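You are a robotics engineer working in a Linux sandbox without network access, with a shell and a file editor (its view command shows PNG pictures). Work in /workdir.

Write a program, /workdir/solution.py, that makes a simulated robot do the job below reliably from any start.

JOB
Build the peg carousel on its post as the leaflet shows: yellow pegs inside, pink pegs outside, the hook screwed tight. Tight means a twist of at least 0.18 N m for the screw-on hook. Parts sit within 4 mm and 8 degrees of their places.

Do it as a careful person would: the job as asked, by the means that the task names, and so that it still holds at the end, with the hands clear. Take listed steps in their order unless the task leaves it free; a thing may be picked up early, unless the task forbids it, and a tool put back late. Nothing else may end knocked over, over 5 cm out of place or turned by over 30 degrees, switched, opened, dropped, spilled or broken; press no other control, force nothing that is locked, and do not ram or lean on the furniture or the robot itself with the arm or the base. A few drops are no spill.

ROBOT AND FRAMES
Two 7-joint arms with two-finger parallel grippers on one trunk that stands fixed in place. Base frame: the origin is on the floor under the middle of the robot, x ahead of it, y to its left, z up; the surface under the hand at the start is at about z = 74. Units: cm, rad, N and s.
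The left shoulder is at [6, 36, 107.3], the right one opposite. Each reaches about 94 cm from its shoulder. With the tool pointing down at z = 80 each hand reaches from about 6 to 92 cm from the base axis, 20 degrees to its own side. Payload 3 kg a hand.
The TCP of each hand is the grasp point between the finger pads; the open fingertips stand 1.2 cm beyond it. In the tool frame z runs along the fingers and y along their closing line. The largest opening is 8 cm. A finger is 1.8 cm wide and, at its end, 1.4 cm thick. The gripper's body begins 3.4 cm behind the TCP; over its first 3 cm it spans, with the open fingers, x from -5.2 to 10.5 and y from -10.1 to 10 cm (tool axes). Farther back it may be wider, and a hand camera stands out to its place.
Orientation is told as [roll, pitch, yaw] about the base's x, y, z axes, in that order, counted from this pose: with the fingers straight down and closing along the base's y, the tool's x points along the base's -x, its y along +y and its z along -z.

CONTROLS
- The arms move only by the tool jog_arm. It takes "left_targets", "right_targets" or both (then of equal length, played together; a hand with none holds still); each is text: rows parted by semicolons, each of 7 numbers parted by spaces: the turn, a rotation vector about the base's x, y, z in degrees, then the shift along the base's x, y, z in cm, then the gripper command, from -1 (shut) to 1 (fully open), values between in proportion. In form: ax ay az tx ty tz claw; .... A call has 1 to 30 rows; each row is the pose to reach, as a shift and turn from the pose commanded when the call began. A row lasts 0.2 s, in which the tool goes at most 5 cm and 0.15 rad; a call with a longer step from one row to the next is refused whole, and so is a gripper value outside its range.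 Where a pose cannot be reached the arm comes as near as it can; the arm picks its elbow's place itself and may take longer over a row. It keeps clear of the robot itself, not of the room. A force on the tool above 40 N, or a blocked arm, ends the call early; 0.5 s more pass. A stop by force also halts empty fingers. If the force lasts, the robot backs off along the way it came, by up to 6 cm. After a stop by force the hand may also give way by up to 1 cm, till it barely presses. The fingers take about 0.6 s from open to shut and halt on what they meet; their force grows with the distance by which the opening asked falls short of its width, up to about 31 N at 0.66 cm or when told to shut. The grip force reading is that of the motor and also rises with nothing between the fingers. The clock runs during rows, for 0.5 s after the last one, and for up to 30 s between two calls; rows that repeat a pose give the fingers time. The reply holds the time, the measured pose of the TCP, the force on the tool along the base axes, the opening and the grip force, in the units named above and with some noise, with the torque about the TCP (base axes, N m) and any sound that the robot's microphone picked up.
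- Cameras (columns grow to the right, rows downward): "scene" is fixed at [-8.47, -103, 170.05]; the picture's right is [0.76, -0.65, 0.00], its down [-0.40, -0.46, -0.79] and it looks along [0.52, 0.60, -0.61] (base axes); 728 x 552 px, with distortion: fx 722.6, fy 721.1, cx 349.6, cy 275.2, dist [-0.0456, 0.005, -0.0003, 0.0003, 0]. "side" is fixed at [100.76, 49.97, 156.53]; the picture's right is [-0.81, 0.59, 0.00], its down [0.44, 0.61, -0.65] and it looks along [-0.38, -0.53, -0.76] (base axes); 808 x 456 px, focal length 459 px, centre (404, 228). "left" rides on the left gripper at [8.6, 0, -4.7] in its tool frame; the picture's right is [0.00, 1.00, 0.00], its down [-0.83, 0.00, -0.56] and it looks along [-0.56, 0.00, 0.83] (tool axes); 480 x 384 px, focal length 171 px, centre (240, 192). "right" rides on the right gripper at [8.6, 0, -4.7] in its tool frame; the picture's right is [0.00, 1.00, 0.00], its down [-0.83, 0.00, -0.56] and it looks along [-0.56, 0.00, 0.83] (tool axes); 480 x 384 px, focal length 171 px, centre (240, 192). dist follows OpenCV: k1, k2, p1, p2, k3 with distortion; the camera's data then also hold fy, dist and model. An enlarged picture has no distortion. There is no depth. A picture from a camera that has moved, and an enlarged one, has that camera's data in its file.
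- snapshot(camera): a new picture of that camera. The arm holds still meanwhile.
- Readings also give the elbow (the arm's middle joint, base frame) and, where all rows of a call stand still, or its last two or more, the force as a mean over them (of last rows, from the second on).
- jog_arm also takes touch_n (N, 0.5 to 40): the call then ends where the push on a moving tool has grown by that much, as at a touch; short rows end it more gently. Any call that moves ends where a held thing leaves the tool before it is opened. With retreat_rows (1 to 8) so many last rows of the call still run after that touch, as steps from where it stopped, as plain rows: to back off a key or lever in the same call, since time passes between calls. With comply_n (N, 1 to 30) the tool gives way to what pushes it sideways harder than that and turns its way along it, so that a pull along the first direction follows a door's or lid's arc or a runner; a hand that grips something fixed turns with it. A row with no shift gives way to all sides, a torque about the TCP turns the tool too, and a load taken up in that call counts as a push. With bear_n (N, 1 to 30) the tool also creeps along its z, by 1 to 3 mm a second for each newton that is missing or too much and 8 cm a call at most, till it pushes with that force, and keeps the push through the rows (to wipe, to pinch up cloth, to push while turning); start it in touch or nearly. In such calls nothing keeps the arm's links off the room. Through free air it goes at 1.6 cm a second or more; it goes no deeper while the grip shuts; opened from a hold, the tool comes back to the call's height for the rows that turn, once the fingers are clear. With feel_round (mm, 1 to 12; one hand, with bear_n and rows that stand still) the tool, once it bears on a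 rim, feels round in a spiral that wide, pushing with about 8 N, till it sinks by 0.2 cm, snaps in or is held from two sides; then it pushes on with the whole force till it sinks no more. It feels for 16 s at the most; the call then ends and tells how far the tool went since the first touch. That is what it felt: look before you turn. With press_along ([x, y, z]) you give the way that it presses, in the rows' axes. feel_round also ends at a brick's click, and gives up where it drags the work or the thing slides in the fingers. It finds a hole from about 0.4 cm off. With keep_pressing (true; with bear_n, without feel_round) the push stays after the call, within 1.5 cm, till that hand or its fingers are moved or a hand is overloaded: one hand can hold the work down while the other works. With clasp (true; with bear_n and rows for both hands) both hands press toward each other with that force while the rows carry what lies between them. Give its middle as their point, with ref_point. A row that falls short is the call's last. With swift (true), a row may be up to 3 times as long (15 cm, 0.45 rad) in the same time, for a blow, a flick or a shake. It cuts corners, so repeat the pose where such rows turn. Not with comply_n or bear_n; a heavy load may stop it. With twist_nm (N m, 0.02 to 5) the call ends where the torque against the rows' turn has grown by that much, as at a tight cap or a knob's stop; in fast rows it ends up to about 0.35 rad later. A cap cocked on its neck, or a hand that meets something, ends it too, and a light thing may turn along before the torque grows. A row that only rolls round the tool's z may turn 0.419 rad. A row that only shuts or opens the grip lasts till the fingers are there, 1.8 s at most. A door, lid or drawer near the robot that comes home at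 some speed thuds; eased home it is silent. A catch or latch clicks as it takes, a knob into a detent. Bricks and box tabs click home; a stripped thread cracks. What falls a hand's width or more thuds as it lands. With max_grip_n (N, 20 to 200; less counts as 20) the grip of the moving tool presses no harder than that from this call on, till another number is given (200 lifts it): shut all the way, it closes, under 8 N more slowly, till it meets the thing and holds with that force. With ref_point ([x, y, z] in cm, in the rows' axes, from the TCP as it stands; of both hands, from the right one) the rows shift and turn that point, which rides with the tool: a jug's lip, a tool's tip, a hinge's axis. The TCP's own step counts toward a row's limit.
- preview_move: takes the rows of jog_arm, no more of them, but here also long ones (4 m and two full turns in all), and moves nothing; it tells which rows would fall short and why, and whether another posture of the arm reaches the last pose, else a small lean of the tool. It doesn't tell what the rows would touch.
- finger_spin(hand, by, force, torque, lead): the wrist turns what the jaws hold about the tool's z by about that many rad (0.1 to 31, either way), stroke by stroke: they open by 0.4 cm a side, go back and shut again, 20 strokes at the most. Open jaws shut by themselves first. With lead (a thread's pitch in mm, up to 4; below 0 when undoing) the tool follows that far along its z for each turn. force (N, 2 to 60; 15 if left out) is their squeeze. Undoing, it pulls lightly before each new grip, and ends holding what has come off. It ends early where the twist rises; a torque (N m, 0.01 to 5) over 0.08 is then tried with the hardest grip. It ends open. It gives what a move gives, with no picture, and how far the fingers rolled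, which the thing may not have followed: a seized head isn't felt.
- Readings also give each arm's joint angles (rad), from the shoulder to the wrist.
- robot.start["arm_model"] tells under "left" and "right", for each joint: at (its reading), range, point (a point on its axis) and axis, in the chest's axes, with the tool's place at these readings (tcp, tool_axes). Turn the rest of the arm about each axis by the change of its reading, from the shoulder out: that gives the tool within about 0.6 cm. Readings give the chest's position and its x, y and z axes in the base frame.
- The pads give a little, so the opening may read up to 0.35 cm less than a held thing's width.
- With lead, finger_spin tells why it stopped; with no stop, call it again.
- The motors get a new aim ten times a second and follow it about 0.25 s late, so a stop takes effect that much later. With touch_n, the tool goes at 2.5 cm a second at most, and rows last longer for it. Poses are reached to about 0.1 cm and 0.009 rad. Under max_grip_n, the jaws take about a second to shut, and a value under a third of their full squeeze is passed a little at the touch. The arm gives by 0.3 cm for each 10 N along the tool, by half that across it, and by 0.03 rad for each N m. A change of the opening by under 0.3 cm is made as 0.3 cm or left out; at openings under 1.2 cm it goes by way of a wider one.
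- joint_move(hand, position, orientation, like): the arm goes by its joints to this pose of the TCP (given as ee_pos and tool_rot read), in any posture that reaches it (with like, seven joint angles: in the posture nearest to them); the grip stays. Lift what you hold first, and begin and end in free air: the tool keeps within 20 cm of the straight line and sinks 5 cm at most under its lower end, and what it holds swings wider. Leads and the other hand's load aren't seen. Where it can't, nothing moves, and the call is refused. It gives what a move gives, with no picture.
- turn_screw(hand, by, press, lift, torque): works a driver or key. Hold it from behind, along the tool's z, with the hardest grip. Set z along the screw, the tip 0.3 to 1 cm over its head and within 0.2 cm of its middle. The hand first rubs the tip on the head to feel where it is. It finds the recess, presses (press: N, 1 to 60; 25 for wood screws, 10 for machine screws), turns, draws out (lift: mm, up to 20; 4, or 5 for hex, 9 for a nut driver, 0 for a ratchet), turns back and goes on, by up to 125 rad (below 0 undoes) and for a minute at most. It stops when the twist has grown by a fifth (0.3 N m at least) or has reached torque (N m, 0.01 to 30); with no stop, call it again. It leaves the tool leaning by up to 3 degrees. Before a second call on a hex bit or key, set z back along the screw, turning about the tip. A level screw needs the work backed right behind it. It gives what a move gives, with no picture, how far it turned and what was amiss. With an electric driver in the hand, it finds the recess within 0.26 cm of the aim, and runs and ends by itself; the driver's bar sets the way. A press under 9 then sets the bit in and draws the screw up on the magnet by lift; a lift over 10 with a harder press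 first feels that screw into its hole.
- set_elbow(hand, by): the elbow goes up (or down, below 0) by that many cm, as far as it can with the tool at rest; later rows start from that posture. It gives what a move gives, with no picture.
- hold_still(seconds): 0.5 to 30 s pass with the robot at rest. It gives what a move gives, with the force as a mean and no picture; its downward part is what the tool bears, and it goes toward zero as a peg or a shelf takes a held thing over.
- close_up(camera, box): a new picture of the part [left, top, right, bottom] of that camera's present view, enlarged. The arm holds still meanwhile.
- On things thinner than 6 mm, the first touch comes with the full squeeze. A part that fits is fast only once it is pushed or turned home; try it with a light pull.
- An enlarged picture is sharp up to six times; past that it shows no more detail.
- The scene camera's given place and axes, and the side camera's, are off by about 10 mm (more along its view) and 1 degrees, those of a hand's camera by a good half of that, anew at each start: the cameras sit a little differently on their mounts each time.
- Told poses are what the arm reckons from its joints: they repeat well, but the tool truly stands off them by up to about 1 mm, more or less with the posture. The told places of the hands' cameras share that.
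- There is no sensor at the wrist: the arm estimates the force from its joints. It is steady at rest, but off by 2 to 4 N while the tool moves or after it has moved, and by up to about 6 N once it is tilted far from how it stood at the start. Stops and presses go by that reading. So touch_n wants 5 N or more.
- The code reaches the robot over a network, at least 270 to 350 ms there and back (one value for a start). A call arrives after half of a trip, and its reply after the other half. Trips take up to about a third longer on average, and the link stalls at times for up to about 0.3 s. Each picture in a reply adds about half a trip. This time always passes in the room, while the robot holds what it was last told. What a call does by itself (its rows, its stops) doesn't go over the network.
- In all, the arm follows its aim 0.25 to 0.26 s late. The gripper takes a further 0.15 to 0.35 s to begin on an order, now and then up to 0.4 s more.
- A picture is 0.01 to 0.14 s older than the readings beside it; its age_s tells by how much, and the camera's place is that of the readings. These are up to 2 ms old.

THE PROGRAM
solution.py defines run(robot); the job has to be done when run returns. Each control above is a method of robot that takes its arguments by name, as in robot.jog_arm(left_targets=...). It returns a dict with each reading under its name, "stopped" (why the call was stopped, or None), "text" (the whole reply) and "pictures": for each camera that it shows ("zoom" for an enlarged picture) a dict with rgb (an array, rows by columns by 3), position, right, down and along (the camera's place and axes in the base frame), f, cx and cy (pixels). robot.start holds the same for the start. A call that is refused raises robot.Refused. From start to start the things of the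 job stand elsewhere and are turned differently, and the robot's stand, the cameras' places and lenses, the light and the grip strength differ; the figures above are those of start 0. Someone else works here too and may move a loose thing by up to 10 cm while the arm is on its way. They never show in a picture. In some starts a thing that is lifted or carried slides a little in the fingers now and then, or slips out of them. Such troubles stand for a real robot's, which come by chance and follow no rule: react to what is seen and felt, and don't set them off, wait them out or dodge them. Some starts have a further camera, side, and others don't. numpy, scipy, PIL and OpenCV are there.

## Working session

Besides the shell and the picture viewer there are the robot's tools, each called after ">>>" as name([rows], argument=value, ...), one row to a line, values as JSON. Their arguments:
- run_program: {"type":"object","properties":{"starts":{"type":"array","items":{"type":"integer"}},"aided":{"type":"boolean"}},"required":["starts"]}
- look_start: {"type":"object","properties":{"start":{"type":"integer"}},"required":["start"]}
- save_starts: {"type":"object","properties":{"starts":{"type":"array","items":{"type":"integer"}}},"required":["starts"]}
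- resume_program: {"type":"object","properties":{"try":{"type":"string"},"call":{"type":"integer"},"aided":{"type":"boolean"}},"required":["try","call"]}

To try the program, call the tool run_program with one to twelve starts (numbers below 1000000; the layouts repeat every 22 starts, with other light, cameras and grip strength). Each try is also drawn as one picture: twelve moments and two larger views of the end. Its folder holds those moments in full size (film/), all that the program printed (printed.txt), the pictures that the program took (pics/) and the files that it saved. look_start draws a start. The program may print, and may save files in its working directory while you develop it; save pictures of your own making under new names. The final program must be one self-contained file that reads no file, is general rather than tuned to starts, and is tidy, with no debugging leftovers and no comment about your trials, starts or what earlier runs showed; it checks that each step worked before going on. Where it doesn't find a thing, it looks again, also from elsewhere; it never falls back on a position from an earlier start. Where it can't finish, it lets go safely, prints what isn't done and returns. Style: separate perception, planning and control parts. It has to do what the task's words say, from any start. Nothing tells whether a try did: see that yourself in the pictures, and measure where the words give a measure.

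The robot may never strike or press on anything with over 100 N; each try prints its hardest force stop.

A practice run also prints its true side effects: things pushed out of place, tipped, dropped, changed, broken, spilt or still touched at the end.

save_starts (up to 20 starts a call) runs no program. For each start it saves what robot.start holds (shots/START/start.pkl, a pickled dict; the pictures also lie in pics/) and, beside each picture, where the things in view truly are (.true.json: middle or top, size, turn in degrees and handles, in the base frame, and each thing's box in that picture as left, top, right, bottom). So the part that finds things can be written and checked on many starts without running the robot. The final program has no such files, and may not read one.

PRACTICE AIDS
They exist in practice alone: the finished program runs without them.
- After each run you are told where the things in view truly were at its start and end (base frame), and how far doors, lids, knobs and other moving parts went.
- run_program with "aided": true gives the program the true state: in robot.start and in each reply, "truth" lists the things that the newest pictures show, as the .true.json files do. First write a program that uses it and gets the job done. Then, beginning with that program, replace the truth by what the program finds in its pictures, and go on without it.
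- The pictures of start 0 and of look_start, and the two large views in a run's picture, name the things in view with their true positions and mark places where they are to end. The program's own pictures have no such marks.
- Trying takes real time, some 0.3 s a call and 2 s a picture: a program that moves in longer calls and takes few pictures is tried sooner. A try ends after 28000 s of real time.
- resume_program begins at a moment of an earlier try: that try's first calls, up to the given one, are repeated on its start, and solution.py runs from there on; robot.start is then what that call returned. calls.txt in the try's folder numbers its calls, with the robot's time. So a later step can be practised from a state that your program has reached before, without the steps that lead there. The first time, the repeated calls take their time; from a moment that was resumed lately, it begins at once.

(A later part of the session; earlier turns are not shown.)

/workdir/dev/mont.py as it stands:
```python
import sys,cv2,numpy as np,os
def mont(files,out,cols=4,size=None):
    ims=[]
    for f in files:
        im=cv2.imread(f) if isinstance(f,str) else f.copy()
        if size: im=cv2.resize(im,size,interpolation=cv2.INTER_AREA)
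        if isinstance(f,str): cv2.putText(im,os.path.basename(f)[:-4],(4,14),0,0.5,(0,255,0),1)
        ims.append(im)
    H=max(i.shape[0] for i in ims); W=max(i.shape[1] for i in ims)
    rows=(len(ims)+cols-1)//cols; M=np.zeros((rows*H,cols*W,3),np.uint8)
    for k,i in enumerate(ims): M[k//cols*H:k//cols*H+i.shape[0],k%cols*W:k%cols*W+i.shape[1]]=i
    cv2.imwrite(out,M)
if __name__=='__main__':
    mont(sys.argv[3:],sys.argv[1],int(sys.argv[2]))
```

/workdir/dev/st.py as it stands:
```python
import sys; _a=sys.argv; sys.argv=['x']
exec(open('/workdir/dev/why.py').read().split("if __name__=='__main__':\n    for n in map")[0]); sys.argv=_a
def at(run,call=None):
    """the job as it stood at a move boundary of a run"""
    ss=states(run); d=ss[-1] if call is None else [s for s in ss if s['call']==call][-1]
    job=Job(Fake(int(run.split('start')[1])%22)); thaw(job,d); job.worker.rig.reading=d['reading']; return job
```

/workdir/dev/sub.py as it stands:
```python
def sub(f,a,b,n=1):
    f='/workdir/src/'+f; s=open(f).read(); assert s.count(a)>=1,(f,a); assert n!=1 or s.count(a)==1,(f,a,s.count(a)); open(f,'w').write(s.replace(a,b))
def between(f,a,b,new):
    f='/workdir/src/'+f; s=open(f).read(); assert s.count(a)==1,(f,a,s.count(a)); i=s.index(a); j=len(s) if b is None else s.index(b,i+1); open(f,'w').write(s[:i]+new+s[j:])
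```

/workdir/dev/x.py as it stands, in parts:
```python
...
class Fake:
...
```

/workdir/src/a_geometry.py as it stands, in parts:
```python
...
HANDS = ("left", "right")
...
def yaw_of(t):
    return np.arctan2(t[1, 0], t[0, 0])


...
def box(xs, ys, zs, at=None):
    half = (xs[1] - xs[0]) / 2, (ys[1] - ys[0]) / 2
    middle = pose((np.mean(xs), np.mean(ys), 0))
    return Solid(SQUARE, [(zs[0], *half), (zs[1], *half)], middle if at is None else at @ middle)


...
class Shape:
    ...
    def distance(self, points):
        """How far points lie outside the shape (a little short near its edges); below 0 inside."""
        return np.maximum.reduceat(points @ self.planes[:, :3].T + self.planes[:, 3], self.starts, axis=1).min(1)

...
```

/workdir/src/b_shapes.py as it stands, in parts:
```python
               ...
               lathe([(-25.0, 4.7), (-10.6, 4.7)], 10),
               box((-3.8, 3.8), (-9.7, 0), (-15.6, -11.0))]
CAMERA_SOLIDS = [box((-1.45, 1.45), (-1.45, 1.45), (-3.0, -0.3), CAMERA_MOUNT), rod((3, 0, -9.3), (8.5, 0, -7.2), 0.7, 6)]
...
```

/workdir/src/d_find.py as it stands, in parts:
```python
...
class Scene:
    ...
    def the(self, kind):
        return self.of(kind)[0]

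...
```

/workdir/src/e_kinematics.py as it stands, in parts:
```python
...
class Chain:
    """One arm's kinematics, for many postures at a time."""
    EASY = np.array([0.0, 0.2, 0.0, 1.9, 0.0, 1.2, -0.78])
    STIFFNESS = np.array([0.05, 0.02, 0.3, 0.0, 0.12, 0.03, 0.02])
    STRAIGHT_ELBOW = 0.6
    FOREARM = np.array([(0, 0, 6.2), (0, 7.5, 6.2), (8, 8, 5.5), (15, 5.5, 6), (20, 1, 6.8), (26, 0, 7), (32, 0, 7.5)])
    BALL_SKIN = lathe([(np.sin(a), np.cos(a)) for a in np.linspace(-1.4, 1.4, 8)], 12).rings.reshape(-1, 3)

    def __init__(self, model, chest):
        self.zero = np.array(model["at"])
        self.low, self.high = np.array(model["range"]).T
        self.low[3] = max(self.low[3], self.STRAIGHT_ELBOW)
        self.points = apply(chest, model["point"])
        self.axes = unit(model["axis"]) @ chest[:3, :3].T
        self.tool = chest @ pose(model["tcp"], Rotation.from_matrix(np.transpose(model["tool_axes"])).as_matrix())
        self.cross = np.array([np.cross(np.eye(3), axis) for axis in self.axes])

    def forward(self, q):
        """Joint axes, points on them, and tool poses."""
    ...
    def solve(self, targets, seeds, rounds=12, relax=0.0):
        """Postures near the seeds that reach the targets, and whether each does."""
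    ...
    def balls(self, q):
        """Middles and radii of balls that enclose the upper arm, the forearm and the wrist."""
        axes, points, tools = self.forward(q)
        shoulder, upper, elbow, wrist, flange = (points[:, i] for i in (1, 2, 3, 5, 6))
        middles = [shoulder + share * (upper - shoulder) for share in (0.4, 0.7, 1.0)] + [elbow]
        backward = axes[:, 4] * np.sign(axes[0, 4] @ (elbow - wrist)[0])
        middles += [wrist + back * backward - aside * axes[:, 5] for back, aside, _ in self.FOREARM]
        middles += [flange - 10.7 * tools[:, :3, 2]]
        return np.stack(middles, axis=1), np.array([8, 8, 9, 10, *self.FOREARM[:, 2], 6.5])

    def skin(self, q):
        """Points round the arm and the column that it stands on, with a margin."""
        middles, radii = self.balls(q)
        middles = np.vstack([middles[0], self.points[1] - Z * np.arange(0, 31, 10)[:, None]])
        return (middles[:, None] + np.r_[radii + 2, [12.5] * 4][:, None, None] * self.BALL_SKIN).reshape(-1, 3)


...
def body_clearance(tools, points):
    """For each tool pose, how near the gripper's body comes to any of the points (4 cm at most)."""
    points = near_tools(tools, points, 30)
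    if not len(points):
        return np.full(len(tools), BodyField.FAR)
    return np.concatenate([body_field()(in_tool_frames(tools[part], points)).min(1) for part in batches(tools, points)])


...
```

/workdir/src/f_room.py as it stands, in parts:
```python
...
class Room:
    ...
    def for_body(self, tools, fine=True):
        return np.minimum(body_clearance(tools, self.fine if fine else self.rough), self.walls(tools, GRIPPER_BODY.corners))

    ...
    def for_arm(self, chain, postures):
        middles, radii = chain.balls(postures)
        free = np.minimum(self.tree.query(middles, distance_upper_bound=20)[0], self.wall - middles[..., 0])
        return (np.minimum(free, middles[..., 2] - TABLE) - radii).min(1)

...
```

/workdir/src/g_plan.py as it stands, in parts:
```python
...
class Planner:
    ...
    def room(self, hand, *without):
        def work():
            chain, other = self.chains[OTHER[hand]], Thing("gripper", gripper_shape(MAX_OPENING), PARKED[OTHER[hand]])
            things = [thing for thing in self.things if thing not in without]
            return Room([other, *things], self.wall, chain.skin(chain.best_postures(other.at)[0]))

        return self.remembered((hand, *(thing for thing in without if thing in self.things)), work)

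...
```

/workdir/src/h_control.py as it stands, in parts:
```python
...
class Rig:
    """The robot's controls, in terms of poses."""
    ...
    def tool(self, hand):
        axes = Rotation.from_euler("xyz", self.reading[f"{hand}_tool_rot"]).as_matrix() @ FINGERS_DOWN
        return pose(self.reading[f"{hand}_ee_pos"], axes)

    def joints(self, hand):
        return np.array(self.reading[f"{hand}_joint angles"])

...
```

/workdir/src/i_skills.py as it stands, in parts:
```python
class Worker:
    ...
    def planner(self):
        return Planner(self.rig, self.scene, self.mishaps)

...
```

```bash
cd /workdir && cat src/d_find.py
```

```text
# ======================================================================================================================
# Perception, part 2: finding the things on the table and keeping track of them
# ======================================================================================================================

TABLE = 74.0


def resting(shape, down, play=0.0):
    """The pose on the table with that side of the shape down, after it has tipped by up to `play` along its z."""
    down = unit(down)
    downs = unit(down + np.tan(np.linspace(-play, play, 201))[:, None] * unit(Z - down * down[2]))
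    heights = ((shape.corners - shape.middle) @ downs.T).max(0)
    axes = frame(-downs[heights.argmin()], Z if abs(down[2]) < 0.9 else X).T
    return pose(Z * (TABLE + heights.min()) - axes @ shape.middle, axes)


@dataclass(eq=False)
class Kind:
    """How to find things of one kind: how many there are, what shows their colour, and how they may rest."""
    name: str
    shape: Shape
    colour: str
    count: int
    anchor: tuple
    step: float
    headings: np.ndarray
    room: np.ndarray
    usual: list
    rare: list = ()
    play: float = 0.12
    rolls: tuple = ()
    coloured: np.ndarray = None
    inset: float = -2.0
    doubt: float = 0.0

    def __post_init__(self):
        self.coloured = self.shape.core if self.coloured is None else self.coloured

    def surround(self, rest):
        """Points on the ground round a thing that rests so, in its own frame."""
        corners = apply(rest, self.shape.corners)
        floor, ways = corners[:, 2].min(), polygon(24)
        foot = corners[corners[:, 2] < floor + 8, :2]
        ring = foot[(foot @ ways.T).argmax(0)] + 1.2 * ways
        lengths = np.r_[0, np.linalg.norm(np.roll(ring, -1, axis=0) - ring, axis=1).cumsum()]
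        even = [np.interp(all_round(32) / (2 * np.pi) * lengths[-1], lengths, np.r_[line, line[0]]) for line in ring.T]
        ring = np.column_stack([*even, np.full(32, floor)])
        return apply(inverse(rest), ring[ring[:, 0] < 0] if self.name == "leaflet" else ring)


@lru_cache(None)
def kinds():
    def rolled(shape, angles, lean=0.0):
        return [resting(shape, heading(angle) + lean * Z, 0.45) for angle in angles]

    upright, lying = [pose(Z * TABLE)], rolled(PEG, [np.pi / 2])
    propped = [twisted(lying[0], np.r_[Z * lift, Y * tilt], Z * (TABLE + 0.8)) for lift, tilt in ((0.7, 0.25), (0.7, -0.25), (1.2, 0))]
    peg = dict(anchor=(0, 0, -2.2), step=0.4, headings=all_round(24), room=LYING, usual=lying,
               rare=[*propped, resting(PEG, Z)], rolls=(0.8, 1.57, 2.35))
    return {kind.name: kind for kind in [
        Kind("leaflet", LEAFLET, "white", 1, (1.5, 0, 3), 1.2, np.linspace(-0.25, 0.25, 11), STANDING, upright, play=0.05, inset=6),
        Kind("rack", RACK, "wood", 1, (0, 2.5, 5.5), 1.0, all_round(24, 0.5), STANDING, upright, inset=6, doubt=0.1),
        Kind("post", POST, "wood", 1, (3, 3, 0.5), 0.6, all_round(24), STANDING, upright, rolls=(np.pi / 2,),
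             coloured=Shape([PLATE], [rim(polygon(8) * 2.4, 0, 0, 0)]).core, inset=8, doubt=0.1),
        Kind("hub", HUB, "white", 1, (0, 0, 2.7), 0.5, all_round(24), LYING, upright,
             [*rolled(HUB, [0, np.pi / 6], 1.0), *rolled(HUB, [0], -1.0), resting(HUB, 0.55 * heading(np.pi / 6) + Z)], 0.55),
        Kind("arm", ARM, "blue", 6, (8, 0, 0.6), 0.5, all_round(48), LYING, upright,
             [resting(ARM, Y), resting(ARM, -Y), resting(ARM, Z + 0.14 * X)]),
        Kind("hook", HOOK, "white", 1, (0, 0, 1.4), 0.45, all_round(24), LYING, rolled(HOOK, all_round(8)), upright),
        Kind("yellow peg", PEG, "yellow", 6, **peg),
        Kind("pink peg", PEG, "pink", 6, **peg)]}


def table_grey(view):
    """The camera's colour for the table, which fills most of the picture right below it."""
    places = np.array(list(itertools.product(np.arange(0, 22.0, 0.5), np.arange(-18, 18.0, 0.5), [0])))
    colours = sample(view.blurred(1.4), view.project(places + (*view.eye[:2], TABLE))[0])
    shares = colours / (colours.sum(1, keepdims=True) + 1)
    plain = colours[np.abs(shares - 1 / 3).max(1) < 0.075]
    return np.median(plain[plain.sum(1) <= np.percentile(plain.sum(1), 75)], axis=0)


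def sighting(thing, view, others):
    """The share of the thing that the view takes in, and the share of that which shows the thing's colour."""
    points = apply(thing.at, kinds()[thing.kind].coloured)
    seen = view.frames(points)
    seen[seen] = ~view.blocked(points[seen], [other for other in others if other is not thing])
    return seen.mean(), sample(view.colour(thing.colour), view.project(points[seen])[0]).mean() if seen.any() else 0.0


def best_views(thing, views, others, count):
    """The views that show the thing best."""
    def worth(view):
        seen, shown = sighting(thing, view, others)
        return (seen > 0.3 and shown > 0.45) * seen ** 2 * shown * np.sqrt(view.f) / np.linalg.norm(thing.middle - view.eye)

    return [view for score, view in sorted(((worth(view), view) for view in views), key=lambda pair: -pair[0])[:count] if score]


class Search:
    """The search of some pictures for things that the known ones don't explain."""

    def __init__(self, views, known):
        self.views, self.known = views, list(known)
        self.weights = [view.sharpness(TABLE) * ~(view.cover(view.blockers, 3) | view.cover(known, 2)) for view in views]

    def add(self, thing):
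        self.known.append(thing)
        self.weights = [weight * ~view.cover([thing], 2) for view, weight in zip(self.views, self.weights)]

    def evidence(self, *colours):
        """For each view, its weighted say on these colours as the real part and the weight as the imaginary part."""
        def shown(view, names):
            return sum((view.colour(name) for name in names), np.float32(0)).clip(0, 1)

        covers = ("white", *VIVID) if colours == ("wood",) else ()
        return [np.pad(weight * (1 - shown(view, covers)) * (shown(view, colours) + np.complex64(1j)), 1)
                for view, weight in zip(self.views, self.weights)]

    def fused(self, evidence, poses, points):
        """What the views together say of each point for each pose; a half where none of them sees it."""
        total = sum(view.look_up(image, poses, points) for view, image in zip(self.views, evidence))
        return (total.real + 0.02) / (total.imag + 0.04)

    def candidates(self, kind, rests, places):
        """Poses at which the thing's colour fills its outline, each with the share of table that lies round it."""
        inside, outside = self.evidence(kind.colour), self.evidence("grey", *VIVID)
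        found = [(np.empty((0, 4, 4)), np.empty(0))]
        for rest in rests:
            seeds = places[self.fused(inside, pose(Z * apply(rest, kind.anchor)[2])[None], places)[0] > 0.55]
            ring = kind.surround(rest)
            for angle in kind.headings:
                poses = np.tile(turn(Z * angle) @ rest, (len(seeds), 1, 1))
                poses[:, :2, 3] = seeds[:, :2] - poses[:, :2, :3] @ kind.anchor
                poses = poses[self.fused(inside, poses, kind.coloured[:10]).mean(1) > 0.45]
                found.append((poses, self.fused(outside, poses, ring).mean(1)))
        return (np.concatenate(column) for column in zip(*found))

    def find(self, kind, rests, places, most, view_count):
        """Further things of that kind, best first."""
        poses, around = self.candidates(kind, rests, places)
        found, failures = [], 0
        while len(found) < most and len(poses) and failures < 3:
            filled = self.fused(self.evidence(kind.colour), poses, kind.coloured).mean(1)
            scores = filled - 0.4 * (1 - around)
            likely = (filled > 0.6 - kind.doubt) & (scores > 0.45 - kind.doubt)
            poses, around, scores = poses[likely], around[likely], scores[likely]
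            best = distinct(poses, scores, kind.shape, 0.4 * kind.shape.radius, 3 + len(rests))
            tries = [self.judged(kind, poses[k], scores[k], view_count) for k in best]
            worth, thing = max(tries, key=lambda trial: trial[0], default=(0, None))
            if worth > 0.6 - kind.doubt:
                self.add(thing)
                found.append(thing)
            elif best:
                middles = poses[:, :3, :3] @ kind.shape.middle + poses[:, :3, 3]
                untried = np.linalg.norm(middles[:, None] - middles[best], axis=2).min(1) > 0.5 * kind.shape.radius
                poses, around, failures = poses[untried], around[untried], failures + 1
        return found

    def judged(self, kind, at, score, view_count):
        thing = Thing(kind.name, kind.shape, at, kind.colour)
        thing.views = best_views(thing, self.views, self.known, view_count)
        if not thing.views:
            return 0.0, thing
        others = near(thing, self.known, 12)
        agreement = locate(thing, thing.views, 1.3 * kind.step, kind.play, kind.room, others, rolls=kind.rolls)
        if kind.shape.rolls and len(thing.views) > 1:
            propped = thing.moved(thing.at)
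            fit([propped], thing.views, [LEANING], (0.7, 0.4, 0.2, 0.1), others)
            agreement, thing.at = max((agreement, thing.at), (edge_agreement(propped, thing.views, others) - 0.03, propped.at),
                                      key=lambda option: option[0])
        apart = min([other.distance(apply(thing.at, kind.shape.core)).min() for other in others], default=0)
        return 0.75 * agreement + 0.25 * score + 0.3 * min(apart + 0.2, 0), thing


def near(thing, things, within):
    """The other things that may come within that distance of a thing."""
    return [other for other in things if other is not thing
            and np.linalg.norm(other.middle - thing.middle) < within + other.shape.radius + thing.shape.radius]


class Table:
    """The table's outline, from where the pictures show its grey."""

    def __init__(self, views):
        search = Search(views, [])
        xs, ys = np.arange(15.0, 125), np.arange(-100.0, 100)
        cells = np.array(list(itertools.product(xs, ys, [TABLE])))
        grey = search.fused(search.evidence("grey", *VIVID), pose()[None], cells).reshape(len(xs), len(ys)) > 0.7
        grey = cv2.morphologyEx(grey.astype(np.uint8), cv2.MORPH_OPEN, np.ones((5, 5), np.uint8))
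        _, labels, stats, _ = cv2.connectedComponentsWithStats(grey)
        cells = cells[((stats[labels, cv2.CC_STAT_AREA] > 400) & (grey > 0)).ravel(), :2]
        self.low, self.high = np.percentile(cells, (0.3, 99.7), axis=0)

    def margin(self, points):
        """How far inside the outline the points lie."""
        return np.minimum(points[..., :2] - self.low, self.high - points[..., :2]).min(-1)

    def places(self, step, margin):
        xs, ys = (np.arange(low + margin, high - margin, step) for low, high in zip(self.low, self.high))
        return np.stack(np.meshgrid(xs, ys, [0.0]), -1).reshape(-1, 3)


class Scene:
    """What is known of the table and the things."""
    FIXTURES = ("leaflet", "rack", "post")

    def __init__(self):
        self.things, self.table = [], None

    def of(self, kind, state=None):
        return [thing for thing in self.things if thing.kind == kind and state in (None, thing.state)]

    def the(self, kind):
        return self.of(kind)[0]

    def present(self):
        return [thing for thing in self.things if thing.state != "held"]

    def loose_parts(self):
        return [thing for thing in self.things if thing.state == "loose" and thing.kind not in self.FIXTURES]

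    def free_places(self, kind):
        """The places on the carousel so far that wait for a part of that kind, each as its carrier and a pose on that."""
        fitting, taken = FITTINGS[kind], [part.at[:3, 3] for part in self.of(kind, "mounted")]
        carriers = self.of(fitting.carrier, None if fitting.carrier in self.FIXTURES else "mounted")
        return [(carrier, place) for carrier in carriers for place in fitting.places
                if all(np.linalg.norm((carrier.at @ place)[:3, 3] - other) > 2 for other in taken)]

    @staticmethod
    def stands_in(part, other):
        """Whether the part is upright in a hole of the other thing, or on a pin of it."""
        return part.at[2, 2] > 0.95 and part.middle[2] > TABLE + 3 and (other.kind in ("rack", "post") or other.state == "mounted")

    def lack(self, kind):
        return kind.count - len(self.of(kind.name))

    def missing(self, names=None):
        return [kind for kind in kinds().values() if self.lack(kind) > 0 and (names is None or kind.name in names)]

    def open_places(self, step, margin):
        """A grid over the table, but for what lies under or behind the leaflet."""
        places = self.table.places(step, margin)
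        for leaflet in self.of("leaflet"):
            ahead, aside, _ = apply(inverse(leaflet.at), places).T
            places = places[(ahead < -1.2) | (np.abs(aside) > LEAFLET_WIDTH / 2 + 1.2 + 0.4 * ahead)]
        return places

    def discover(self, views, names=None, view_count=3):
        """Looks for the things that are not accounted for: first as they mostly rest, then as they seldom do."""
        if not self.missing(names):
            return
        search = Search(views, self.present())
        for seldom in (False, True):
            for kind in self.missing(names):
                places = self.open_places(kind.step, kind.inset)
                self.things += search.find(kind, kind.rare if seldom else kind.usual, places, self.lack(kind), view_count)
                if kind.shape is PEG and not seldom:
                    self.find_pegs_in_holes(search, kind)

    def find_pegs_in_holes(self, search, kind):
        """In the rack, or in the carousel's arms."""
        holes = [(rack, rack.at @ pose(hole + Z * PEG_IN_RACK), "loose") for rack in self.of("rack") for hole in RACK_HOLES]
        holes += [(arm, arm.at @ place, "mounted" if name == kind.name else "loose")
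                  for name in ("yellow peg", "pink peg") for arm, place in self.free_places(name)]
        head = PEG.core[PEG.core[:, 2] > -PEG_HEAD]
        standing = [thing for thing in search.known if thing.shape is not RACK and thing.shape is not ARM]
        over = Search(search.views, [thing for thing in standing if thing.middle[2] > TABLE + 3]) if self.lack(kind) else None
        for carrier, at, state in holes:
            free = all(thing.distance(apply(at, head)).min() > 0 for thing in search.known if thing is not carrier)
            if free and self.lack(kind) and over.fused(over.evidence(kind.colour), at[None], head).mean() > 0.7:
                peg = Thing(kind.name, PEG, at, kind.colour, state=state)
                peg.views = best_views(peg, search.views, [], 3) or search.views[-1:]
                fit([peg], None, [leeway((0.1, 0.1, 0.3), (0.02, 0.02, 0.1))], (0.4, 0.2, 0.1), search.known)
                if edge_agreement(peg, peg.views, search.known, 0.12) > 0.55:
                    search.add(peg)
                    self.things.append(peg)

    def discover_aloft(self, views):
        """Looks for missing parts in their places on the carousel, and on top of its arms and of the rack."""
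        for kind in self.missing([name for name in FITTINGS if kinds()[name].shape is not PEG]):
            for carrier, place in self.free_places(kind.name):
                tries = [Thing(kind.name, kind.shape, carrier.at @ place @ turn(Z * spin), kind.colour, state="mounted")
                         for spin in (all_round(12) if kind.shape.rolls else [0])]
                homed = (part for part in tries if self.lack(kind)
                         and self.sits_home(part, part.at, best_views(part, views, self.present(), 2)))
                self.things += itertools.islice(homed, 1)
        for shelves, height in ((self.of("rack"), RACK_TOP), (self.of("arm", "mounted"), ARM_THICKNESS)):
            for kind in self.missing(FITTINGS) if shelves else ():
                top = np.mean([shelf.at[2, 3] for shelf in shelves]) + height
                places = self.table.places(kind.step, 0)
                places = places[np.min([shelf.distance(places + Z * top) for shelf in shelves], axis=0) < 2.5]
                search = Search(views, [thing for thing in self.present() if thing not in shelves and thing.shape is not POST])
                rests = [shifted(rest, Z * (top - TABLE)) for rest in kind.usual]
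                self.things += search.find(kind, rests, places, self.lack(kind), 3)

    def adjust(self, views, cameras, reaches):
        """Fits how the cameras sit on their mounts, along with the things that the views share."""
        things = [thing for thing in self.things if thing.kind != "leaflet"]
        for thing in things:
            thing.views = best_views(thing, views, self.things, len(views)) or thing.views
        rooms = [LEANING if thing.shape.rolls and len(thing.views) > 2 else kinds()[thing.kind].room for thing in things]
        fit(things, None, rooms, reaches, self.of("leaflet"), cameras)

    def sightings(self, views, shift):
        """Where each view by itself shows the rack, the post and the arms."""
        found = []
        for view, thing in itertools.product(views, self.of("rack") + self.of("post") + self.of("arm")):
            others = near(thing, self.things, 10)
            if sighting(thing, view, others)[0] > 0.7 and view.f / np.linalg.norm(thing.middle - view.eye) > 3:
                trial = thing.moved(thing.at)
                if locate(trial, [view], shift, 0.03, leeway((1, 1, 0.6), (0.01, 0.01, 0.1)), others) > 0.7:
                    found.append((thing, view, trial.at))
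        return found

    def calibrate(self, views, cameras):
        """Learns the cameras' true places from the fixtures and the arms, and then from all that is found with them."""
        reconcile(self.sightings(views, 2.4), cameras)
        self.discover(views, ["arm"], 1)
        reconcile(self.sightings(views, 1.2), cameras)
        self.adjust(views, cameras, (0.25, 0.15))
        self.things = self.of("rack") + self.of("post")
        self.discover(views)
        post = self.the("post")
        locate(post, post.views[:3], 0.15, 0.02, STANDING, near(post, self.things, 10), rolls=kinds()["post"].rolls)
        self.adjust(views, cameras, (0.15, 0.12))

    def whereabouts(self, middle, spread):
        """Places on the table where parts may lie, weighted by their nearness to a point."""
        rack, places = self.the("rack"), self.open_places(2.5, 0) + Z * (TABLE + 0.8)
        places = places[(rack.distance(places + Z * 4.8) > 1.5) & (places[:, 0] < self.the("leaflet").at[0, 3] + 4)]
        ways = polygon(40)
        along_rack = ways / np.abs(ways / np.add(RACK_HALF, 1)).max(1, keepdims=True)
        places = np.vstack([places, apply(rack.at, np.column_stack([along_rack, np.full(len(ways), 0.8)]))])
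        return places, 1 / (1 + (np.linalg.norm((places - middle)[:, :2], axis=1) / spread) ** 4)

    def suspicion(self, views, places):
        """From 0 to 1, whether a missing part may lie at each place, for all that the views show."""
        search = Search(views, self.present())
        colours = search.evidence(*{kind.colour for kind in self.missing()})
        shown = search.fused(colours, pose()[None], places)[0] if views else 0.5
        return shown * (np.min([thing.distance(places) for thing in self.present()], axis=0) > 0.3)

    def refit(self, thing, views, shift, angle, room, also=(), without=None, enough=0.68):
        """Looks for the thing close to where it should be, and moves it there if it is seen."""
        others = [other for other in (*near(thing, self.present(), 20), *also) if other is not without]
        over_table = lowest(thing.at[None], thing.shape.corners)[0] - TABLE
        trial = thing.moved(shifted(thing.at, -Z * over_table * (over_table < 0.4)))
        agreement = locate(trial, views, shift, angle, room, others, rolls=kinds()[thing.kind].rolls * thing.shape.rolls)
        coloured = thing.colour not in VIVID or max(sighting(trial, view, others)[1] for view in views) > 0.6
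        if agreement > enough and coloured:
            thing.at, thing.views = trial.at, views
        return agreement > enough and coloured

    def sits_home(self, part, goal, views):
        """Whether the views show the part in its place. It is looked for there, and where it was thought to be."""
        home = spun(goal, part.at) if part.shape.rolls else goal
        for trial in (part.moved(part.at), part.moved(home)) if views else ():
            if self.refit(trial, views, 0.4, 0.1, SETTLING, without=part, enough=0.52 if part.shape is PEG else 0.68):
                part.at, part.views = trial.at, views
                far, angle = gap(spun(part.at, home) if part.shape.rolls else part.at, home)
                if far < 0.55 and angle < 0.14:
                    return True
        return False

    def twist_on_post(self):
        """By what angle the arms' ends stand anticlockwise of their places, on average."""
        hub = self.the("post").at @ FITTINGS["hub"].places[0]
        ends = np.array([apply(inverse(hub) @ arm.at, X * ARM_HOLES["pink"]) for arm in self.of("arm", "mounted")])
        return np.angle(((ends[:, 0] + 1j * ends[:, 1]) ** 6).sum()) / 6

    def see_in_hand(self, part, tool, views):
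        """The same for a held part, which can only have slid and swung between the pads."""
        trial, room = part.moved(part.at), leeway((0.6, 0.08, 0.6), (0.04, 0.25, 0.03), tool[:3, :3])
        agreement = locate(trial, views, 1.8, 0.4, room, pivot=tool @ turn(X * np.pi / 2), rolls=kinds()[part.kind].rolls)
        if agreement > 0.6:
            part.at = trial.at
        return agreement > 0.6

    def review(self, view, also=()):
        """Takes in a new picture: follows what has shifted, forgets what is gone and finds it anew."""
        for thing in [*self.loose_parts(), *self.of("rack")]:
            others = [*near(thing, self.present(), 20), *also]
            seen, shown = sighting(thing, view, others)
            sharp = view.f / np.linalg.norm(thing.middle - view.eye) > 3.5
            if seen < 0.6 or not sharp or (shown > 0.5 and edge_agreement(thing, [view], others, 0.15) > 0.62):
                continue
            if not self.refit(thing, [view], 1.8, 0.35, kinds()[thing.kind].room, also) and (shown < 0.45 or seen > 0.9):
                self.things.remove(thing)
        self.discover([view])
```

```bash
cd /workdir && cat > /tmp/a.py <<'EOF'
exec(open('/workdir/dev/st.py').read())
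job=at('032_start23',281); w=job.worker; rig=w.rig; S=w.scene
print(rig.joints('right'),rig.tool('right').round(2),rig.reading['right_elbow'])
for k in ('leaflet','rack','post'): print(k,S.the(k).at[:3,3],np.degrees(yaw_of(S.the(k).at)))
print(S.table.low,S.table.high)
ch=rig.chains['right']; T=rig.tool('right').copy(); T[:3,3]=(89.1,-11.2,78.2)
q,ok=ch.solve(T,rig.joints('right')); print(q,ok)
m,r=ch.balls(q); plan=w.planner(); room=plan.room('right')
for mm,rr in zip(m[0],r): print(mm,rr,'leaflet %.1f'%(S.the('leaflet').distance(mm[None])[0]-rr),'post %.1f'%(S.the('post').distance(mm[None])[0]-rr),'table %.1f'%(mm[2]-74-rr), min((round(t.distance(mm[None])[0]-rr,1),t.kind) for t in S.things))
print('body',room.for_body(T[None]), min((round(body_clearance(T[None],t.skin())[0],1),t.kind) for t in S.things))
print(ch.forward(q)[1][0])
EOF
python /tmp/a.py; python dev/mont.py /tmp/m.png 2 runs/032_start23/film/10_575s.png runs/032_start23/film/11_711s.png
```

```text
[ 0.15  1.2   0.26  0.94 -0.63  0.56  0.62] [[ -0.86  -0.03   0.5   89.06]
 [ -0.03   1.     0.01 -11.29]
 [ -0.5   -0.    -0.86  83.9 ]
 [  0.     0.     0.     1.  ]] [37.72, -28.98, 111.31]
leaflet [ 96.68 -14.57  74.  ] 1.1944460266918822
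rack [73.6  20.06 74.03] 179.97164595317287
post [ 68.04 -10.    73.99] 0.14087377349636698
[ 45. -78.] [118.  60.]
[[ 0.18  1.35  0.24  0.81 -0.63  0.54  0.61]] [ True]
[ 18.17 -33.85 110.04] 8.0 leaflet 78.6 post 37.8 table 28.0 (np.float64(25.1), 'arm')
[ 27.29 -32.23 112.09] 8.0 leaflet 71.4 post 29.2 table 30.1 (np.float64(27.2), 'arm')
[ 36.4  -30.61 114.13] 9.0 leaflet 63.2 post 26.9 table 31.1 (np.float64(25.3), 'hook')
[ 37.75 -28.34 106.3 ] 10.0 leaflet 57.4 post 21.4 table 22.3 (np.float64(19.5), 'arm')
[ 72.64 -16.74  92.49] 6.2 leaflet 23.6 post 3.7 table 12.3 (np.float64(3.7), 'post')
[ 76.54 -22.76  94.65] 6.2 leaflet 21.2 post 7.5 table 14.5 (np.float64(7.5), 'post')
[ 70.53 -25.7   99.07] 5.5 leaflet 29.4 post 11.0 table 19.6 (np.float64(11.0), 'post')
[ 63.74 -25.9  102.09] 6.0 leaflet 36.3 post 13.5 table 22.1 (np.float64(13.5), 'post')
[ 57.48 -23.87 103.46] 6.8 leaflet 41.7 post 14.1 table 22.7 (np.float64(14.1), 'post')
[ 52.25 -24.97 106.37] 7.0 leaflet 47.4 post 16.8 table 25.4 (np.float64(16.8), 'post')
[ 47.55 -26.86 109.58] 7.5 leaflet 52.6 post 19.6 table 28.1 (np.float64(19.6), 'post')
[ 78.71 -11.49  96.1 ] 6.5 leaflet 19.5 post 7.0 table 15.6 (np.float64(7.0), 'post')
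body [2.77] (np.float32(3.3), 'post')
[[  6.02 -36.02 107.32]
 [  6.02 -36.02 107.32]
 [ 36.4  -30.61 114.13]
 [ 37.75 -28.34 106.3 ]
 [ 72.64 -16.74  92.49]
 [ 72.64 -16.74  92.49]
 [ 84.08 -11.34  86.85]]
```

View /tmp/m.png

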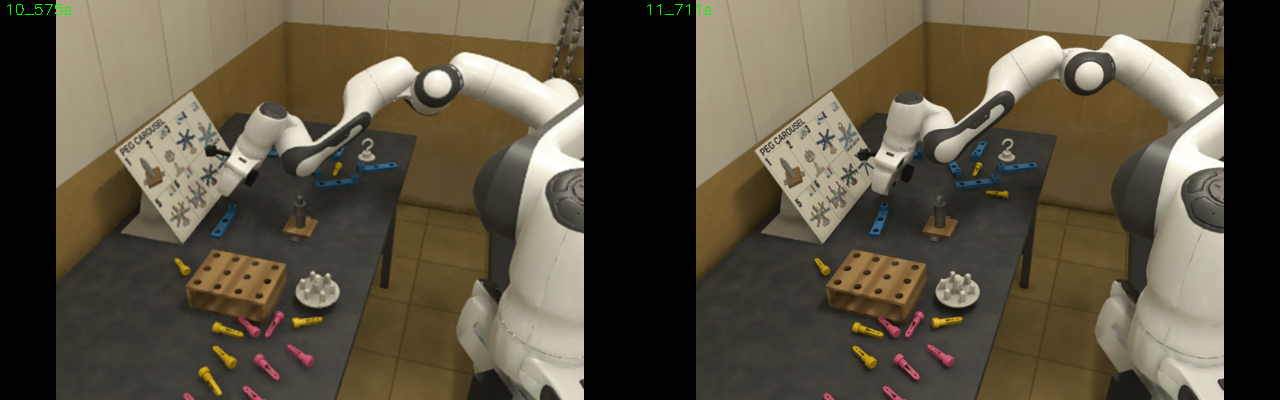

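```bash
cd /workdir && cat > /tmp/a.py <<'EOF'
exec(open('/workdir/dev/st.py').read())
import cv2
ims=[]
for n in (0,1,2,3):
    st=Fake(n).start; rig=Rig(Fake(n))
    if n==0:
        for h in HANDS: print(h,rig.chains[h].forward(rig.joints(h))[0][0].round(2).tolist(), rig.chains[h].low, rig.chains[h].high)
    for cam in ('scene','side'):
        if cam not in st['pictures']: continue
        p=st['pictures'][cam]; im=np.ascontiguousarray(p['rgb'][...,::-1]); R=np.array([p['right'],p['down'],p['along']]); e=np.array(p['position'])
        for h in HANDS:
            m,r=rig.chains[h].balls(rig.joints(h))
            for mm,rr in zip(m[0],r):
                l=R@(mm-e); 
                if l[2]>5: cv2.circle(im,(int(l[0]/l[2]*p['f']+p['cx']),int(l[1]/l[2]*p['f']+p['cy'])),int(rr/l[2]*p['f']),(0,0,255) if h=='left' else (0,160,0),1,cv2.LINE_AA)
        ims.append(cv2.resize(im,(720,int(720*im.shape[0]/im.shape[1]))))
ims=[np.pad(i,((0,560-i.shape[0]),(0,0),(0,0))) if i.shape[0]<560 else i[:560] for i in ims[:4]]
cv2.imwrite('/tmp/m.png',np.vstack([np.hstack(ims[:2]),np.hstack(ims[2:4])]))
EOF
python /tmp/a.py
```

```text
left [[0.0, 0.0, -1.0], [0.29, 0.96, 0.0], [-0.18, 0.06, -0.98], [0.35, 0.94, -0.01], [-0.86, 0.33, 0.39], [0.36, 0.93, 0.0], [0.0, -0.0, 1.0]] [-2.86 -1.73 -2.86  0.6  -2.86 -0.58 -3.65] [2.86 1.73 2.86 3.04 2.86 3.12 2.08]
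right [[0.0, 0.0, 1.0], [-0.09, 1.0, 0.0], [0.06, 0.01, 1.0], [-0.08, 1.0, -0.0], [0.89, 0.07, -0.45], [-0.08, 1.0, -0.0], [-0.0, -0.0, -1.0]] [-2.86 -1.73 -2.86  0.6  -2.86 -0.58 -3.65] [2.86 1.73 2.86 3.04 2.86 3.12 2.08]
```

View /tmp/m.png

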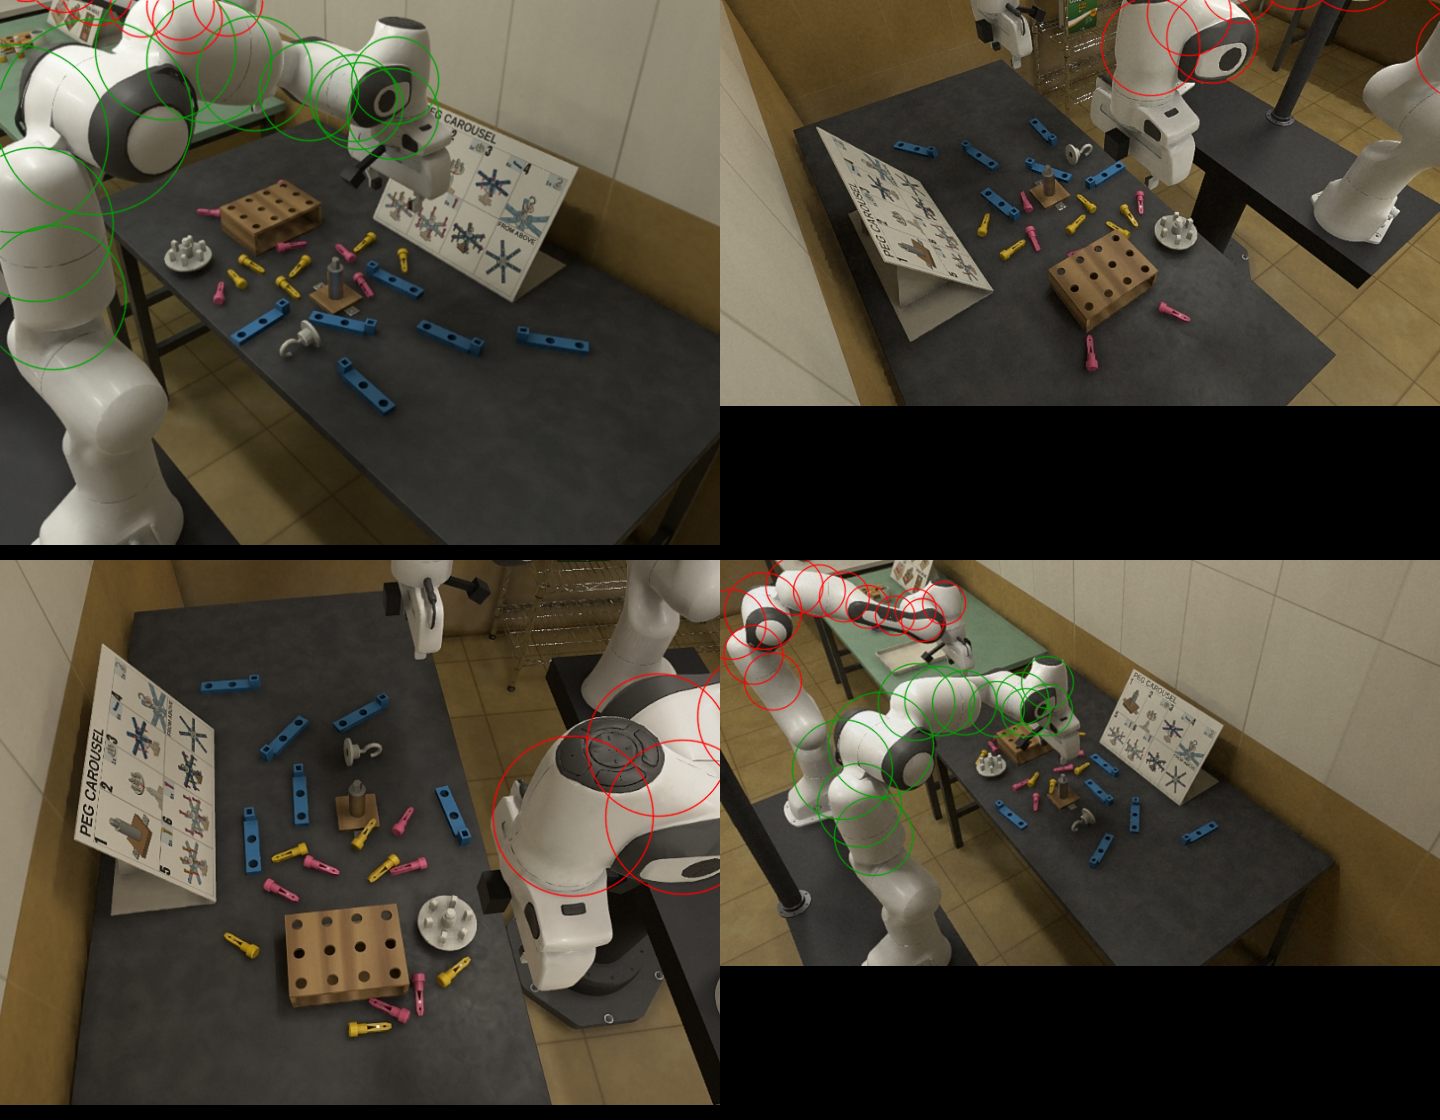

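```bash
cd /workdir && python - <<'EOF'
import sys; sys.path.insert(0,'dev')
from sub import *
sub('e_kinematics.py','''        backward = axes[:, 4] * np.sign(axes[0, 4] @ (elbow - wrist)[0])
        middles += [wrist + back * backward - aside * axes[:, 5] for back, aside, _ in self.FOREARM]
''','''        backward, inward = -self.handedness * axes[:, 4], self.handedness * axes[:, 5]
        middles += [wrist + back * backward + aside * inward for back, aside, _ in self.FOREARM]
''')
sub('e_kinematics.py','''        self.cross = np''','''        self.handedness = np.sign(self.axes[0, 2])
        self.cross = np''')
sub('e_kinematics.py','''"""One arm's kinematics, for many postures at a time."""''','''"""One arm's kinematics, for many postures at a time. The left arm is the mirror image of the right one."""''')
sub('b_shapes.py','box((-3.8, 3.8), (-9.7, 0), (-15.6, -11.0))','box((-3.8, 3.8), (-9.7, 9.7), (-15.6, -11.0))')
EOF
cat > /tmp/a.py <<'EOF'
exec(open('/workdir/dev/st.py').read())
import cv2
ims=[]
for n,cam in ((2,'scene'),(5,'scene'),(6,'scene'),(7,'scene'),(8,'scene'),(9,'scene')):
    st=Fake(n).start; rig=Rig(Fake(n))
    p=st['pictures'][cam]; im=np.ascontiguousarray(p['rgb'][...,::-1]); R=np.array([p['right'],p['down'],p['along']]); e=np.array(p['position'])
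    for h in HANDS:
        m,r=rig.chains[h].balls(rig.joints(h))
        for mm,rr in zip(m[0],r):
            l=R@(mm-e); 
            if l[2]>5: cv2.circle(im,(int(l[0]/l[2]*p['f']+p['cx']),int(l[1]/l[2]*p['f']+p['cy'])),int(rr/l[2]*p['f']),(0,0,255) if h=='left' else (0,160,0),1,cv2.LINE_AA)
    ims.append(cv2.resize(im,(720,int(720*im.shape[0]/im.shape[1])))[:340])
ims=[np.pad(i,((0,340-i.shape[0]),(0,0),(0,0))) for i in ims]
cv2.imwrite('/tmp/m.png',np.vstack([np.hstack(ims[:2]),np.hstack(ims[2:4]),np.hstack(ims[4:])]))
job=at('032_start23',281); w=job.worker; rig=w.rig; S=w.scene
ch=rig.chains['right']; T=rig.tool('right').copy(); T[:3,3]=(89.1,-11.2,78.2)
q,ok=ch.solve(T,rig.joints('right')); print(w.planner().room('right').for_arm(ch,q))
EOF
python /tmp/a.py
```

```text
[-0.53]
```

View /tmp/m.png

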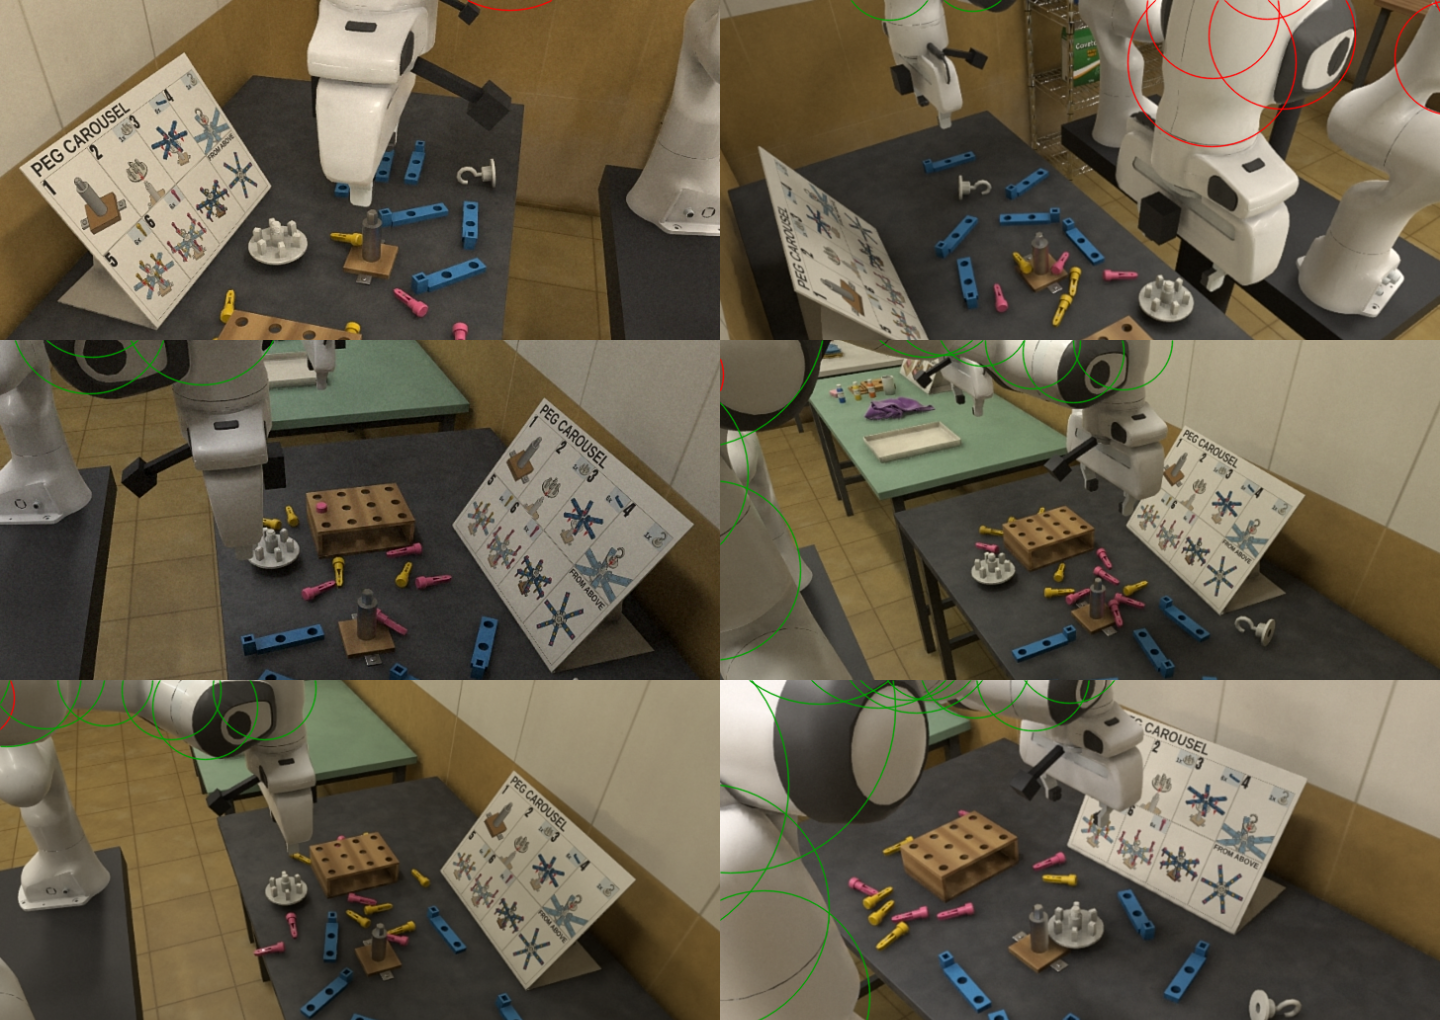

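```bash
cd /workdir && cat > dev/tr.sh <<'EOF'
#!/bin/bash
# tr.sh RUN [context]: troubles with a little context
grep -v "^      twist \|elbow" /workdir/runs/$1*/log.txt -h | sed 's/stop jog_arm stopped in//; s/the commanded pose is now the measured one//; s/  */ /g; s/0000000[0-9]*//' | grep -B${2:-3} '!!' | cut -c1-170
EOF
chmod +x dev/tr.sh; dev/tr.sh 032_start54 4; echo ======; dev/tr.sh 032_start46 4; echo =====; dev/tr.sh 032_start48 3 | grep -v screw | head -20
```

```text
 #376 refit hub agree 0.95 moved [-0. 0.01 -0.01] tilt 0.3 turn 0.3
 #382 refit arm agree 0.93 moved [ 0.02 0. -0.01] tilt 2.2 turn 2.2
#382 t769 r854 pick right hook site(0, 0, 1.9) [ 40.92 -45.43 77.08] tilt18 open4.8 cost1.21
 #389 refit hook agree 0.49 moved [-0.71 -1.08 0. ] tilt 1.3 turn 2.9
 !! the hook isn't where it was
#390 t788 r868 pick right hook site(0, 0, 0.25) [ 41.86 -44.47 76.79] tilt15 open7.6 cost1.54
 #393 refit hook agree 0.56 moved [ 0.45 -0.29 -0.05] tilt 7.3 turn 7.5
 !! the hook isn't where it was
#394 t794 r879 pick right hook site(0, 0, 1.9) [ 40.79 -45.4 76.91] tilt18 open4.8 cost1.45
 #397 refit hook agree 0.41 moved [-0.76 -0.5 -0. ] tilt 9.8 turn 10.6
 !! the hook isn't where it was
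#398 t802 r888 pick right hook site(0, 0, 0.25) [ 41.54 -45.83 76.83] tilt30 open7.6 cost1.13
 #401 refit hook agree 0.32 moved [-0.6 0.2 -0.05] tilt 2.8 turn 8.9
 !! the hook isn't where it was
--
 #1239 refit pink peg agree 0.94 moved [-0.41 0.36 0.13] tilt 0.8 turn 88.1
 #1242 refit pink peg agree 0.84 moved [0.1 0.1 0.09] tilt 0.5 turn 2.6
 #1242 refit pink peg agree 0.83 moved [-0.32 0.43 0.15] tilt 0.6 turn 90.7
#1242 t2637 r2633 press_home Thing(kind='pink peg', shape=<<run_path> [ 30.65 -27.14 87.9 ]
 !! the pink peg isn't seen in its place
======
 #143 see_in_hand yellow peg agree 0.93 moved [-0.05 0.09 -0.19] tilt 0.9 turn 1.2
#143 t298 r402 put_down left yellow peg site(0, 0, -2.75) [56.65 47.47 76.9 ] tilt7 open3.0 cost0.02
 #146 see_in_hand yellow peg agree 0.93 moved [-0.01 -0.01 0.04] tilt 0.2 turn 0.2
 #152 refit yellow peg agree 0.62 moved [-0.7 1.26 -0.01] tilt 6.2 turn 7.4
 !! the yellow peg isn't where it was
--
#210 t430 r521 search
#213 t435 r530 put_down left pink peg site(0, 0, -0.6) [66.21 48.75 78.45] tilt53 open3.6 cost0.57
 #216 see_in_hand pink peg agree 0.96 moved [ 0.11 -0.01 -0.11] tilt 1.7 turn 2.9
 #222 refit pink peg agree 0.55 moved [-1.01 -0.36 -0. ] tilt 0.4 turn 17.9
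 !! the pink peg isn't where it was
--
#346 t669 r731 pick right arm site(4, 0, 0.6) [ 71.15 -45.94 75.35] tilt0 open4.5 cost0.07
 #350 refit arm agree 1.00 moved [ 0.02 0.26 -0.05] tilt 0.2 turn 0.2
 shut 0.00 force 17.1 [-1.3 -2.1 -0.2]
 #356 refit arm agree 0.00 moved [0. 0. 0.] tilt 0.0 turn 0.0
 !! the fingers missed the arm
--
 #375 refit arm agree 0.07 moved [-0.01 -0.9 -0. ] tilt 0.1 turn 6.6
 #381 refit arm agree 0.06 moved [-0.62 0.09 0.03] tilt 0.2 turn 5.3
 #381 refit arm agree 0.05 moved [-0.66 -0.1 -0.03] tilt 0.5 turn 2.7
#381 t735 r781 press_home Thing(kind='arm', shape=<<run_path>.Shap [55.19 -6.7 85.45]
 !! the arm isn't seen in its place
#381 t735 r781 search
#387 t751 r791 pick right arm site(4, 0, 0.6) [ 66.78 -55.59 75.35] tilt0 open4.5 cost0.07
 #391 refit arm agree 0.63 moved [-0.01 -0.37 0.04] tilt 3.7 turn 3.7
 !! the arm isn't where it was
--
#910 t1884 r1891 pick left yellow peg site(0, 0, -0.6) [43.21 18.47 77.5 ] tilt45 open4.0 cost1.40
 #917 refit yellow peg agree 0.75 moved [-0.16 -0.3 -0.07] tilt 0.8 turn 1.0
 shut 0.00 force 17.1 [-0.1 1.5 3.2]
 #923 refit yellow peg agree 0.81 moved [ 0.78 -0.17 -0. ] tilt 0.7 turn 130.5
 !! the fingers missed the yellow peg
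#923 t1916 r1912 pick right yellow peg site(0, 0, -2.75) [44.83 19.73 76.51] tilt0 open3.4 cost0.35
 #930 refit yellow peg agree 0.62 moved [ 0.75 0.97 -0.07] tilt 0.8 turn 83.2
 #931 refit yellow peg agree 0.99 moved [ 0.37 0.17 -0. ] tilt 0.8 turn 26.0
 !! the yellow peg isn't where it was
=====
 #446 see_in_hand hook agree 0.89 moved [-0.06 -0.07 -0.07] tilt 2.2 turn 2.2
#446 t843 r908 hand_over to left [0. 0. 1.9] [ 71.09 1.02 102.35]
 #452 see_in_hand hook agree 0.59 moved [ 0.04 -0.02 -0.06] tilt 0.3 turn 0.3
 !! the hook can't be made out in the right hand
--
 #506 refit hook agree 0.87 moved [-0.18 -0.11 0.01] tilt 0.6 turn 0.6
 #520 refit hook agree 0.87 moved [ 0.02 0.26 -0.06] tilt 0.8 turn 0.9
 #525 refit hook agree 0.88 moved [-0.1 0.01 0.09] tilt 0.6 turn 0.7
 #678 refit hook agree 0.86 moved [-0.06 -0.03 -0.1 ] tilt 1.2 turn 1.8
--
 #683 refit hook agree 0.87 moved [-0.14 0.07 0.09] tilt 0.6 turn 0.7
 #819 row 9 (right hand): the torque grew by the amount asked; ([63.0, -20.6, 95.2], [0.0, -1.0, -1.0])
 #841 refit hook agree 0.89 moved [-0.02 -0.16 -0.22] tilt 1.2 turn 1.6
```

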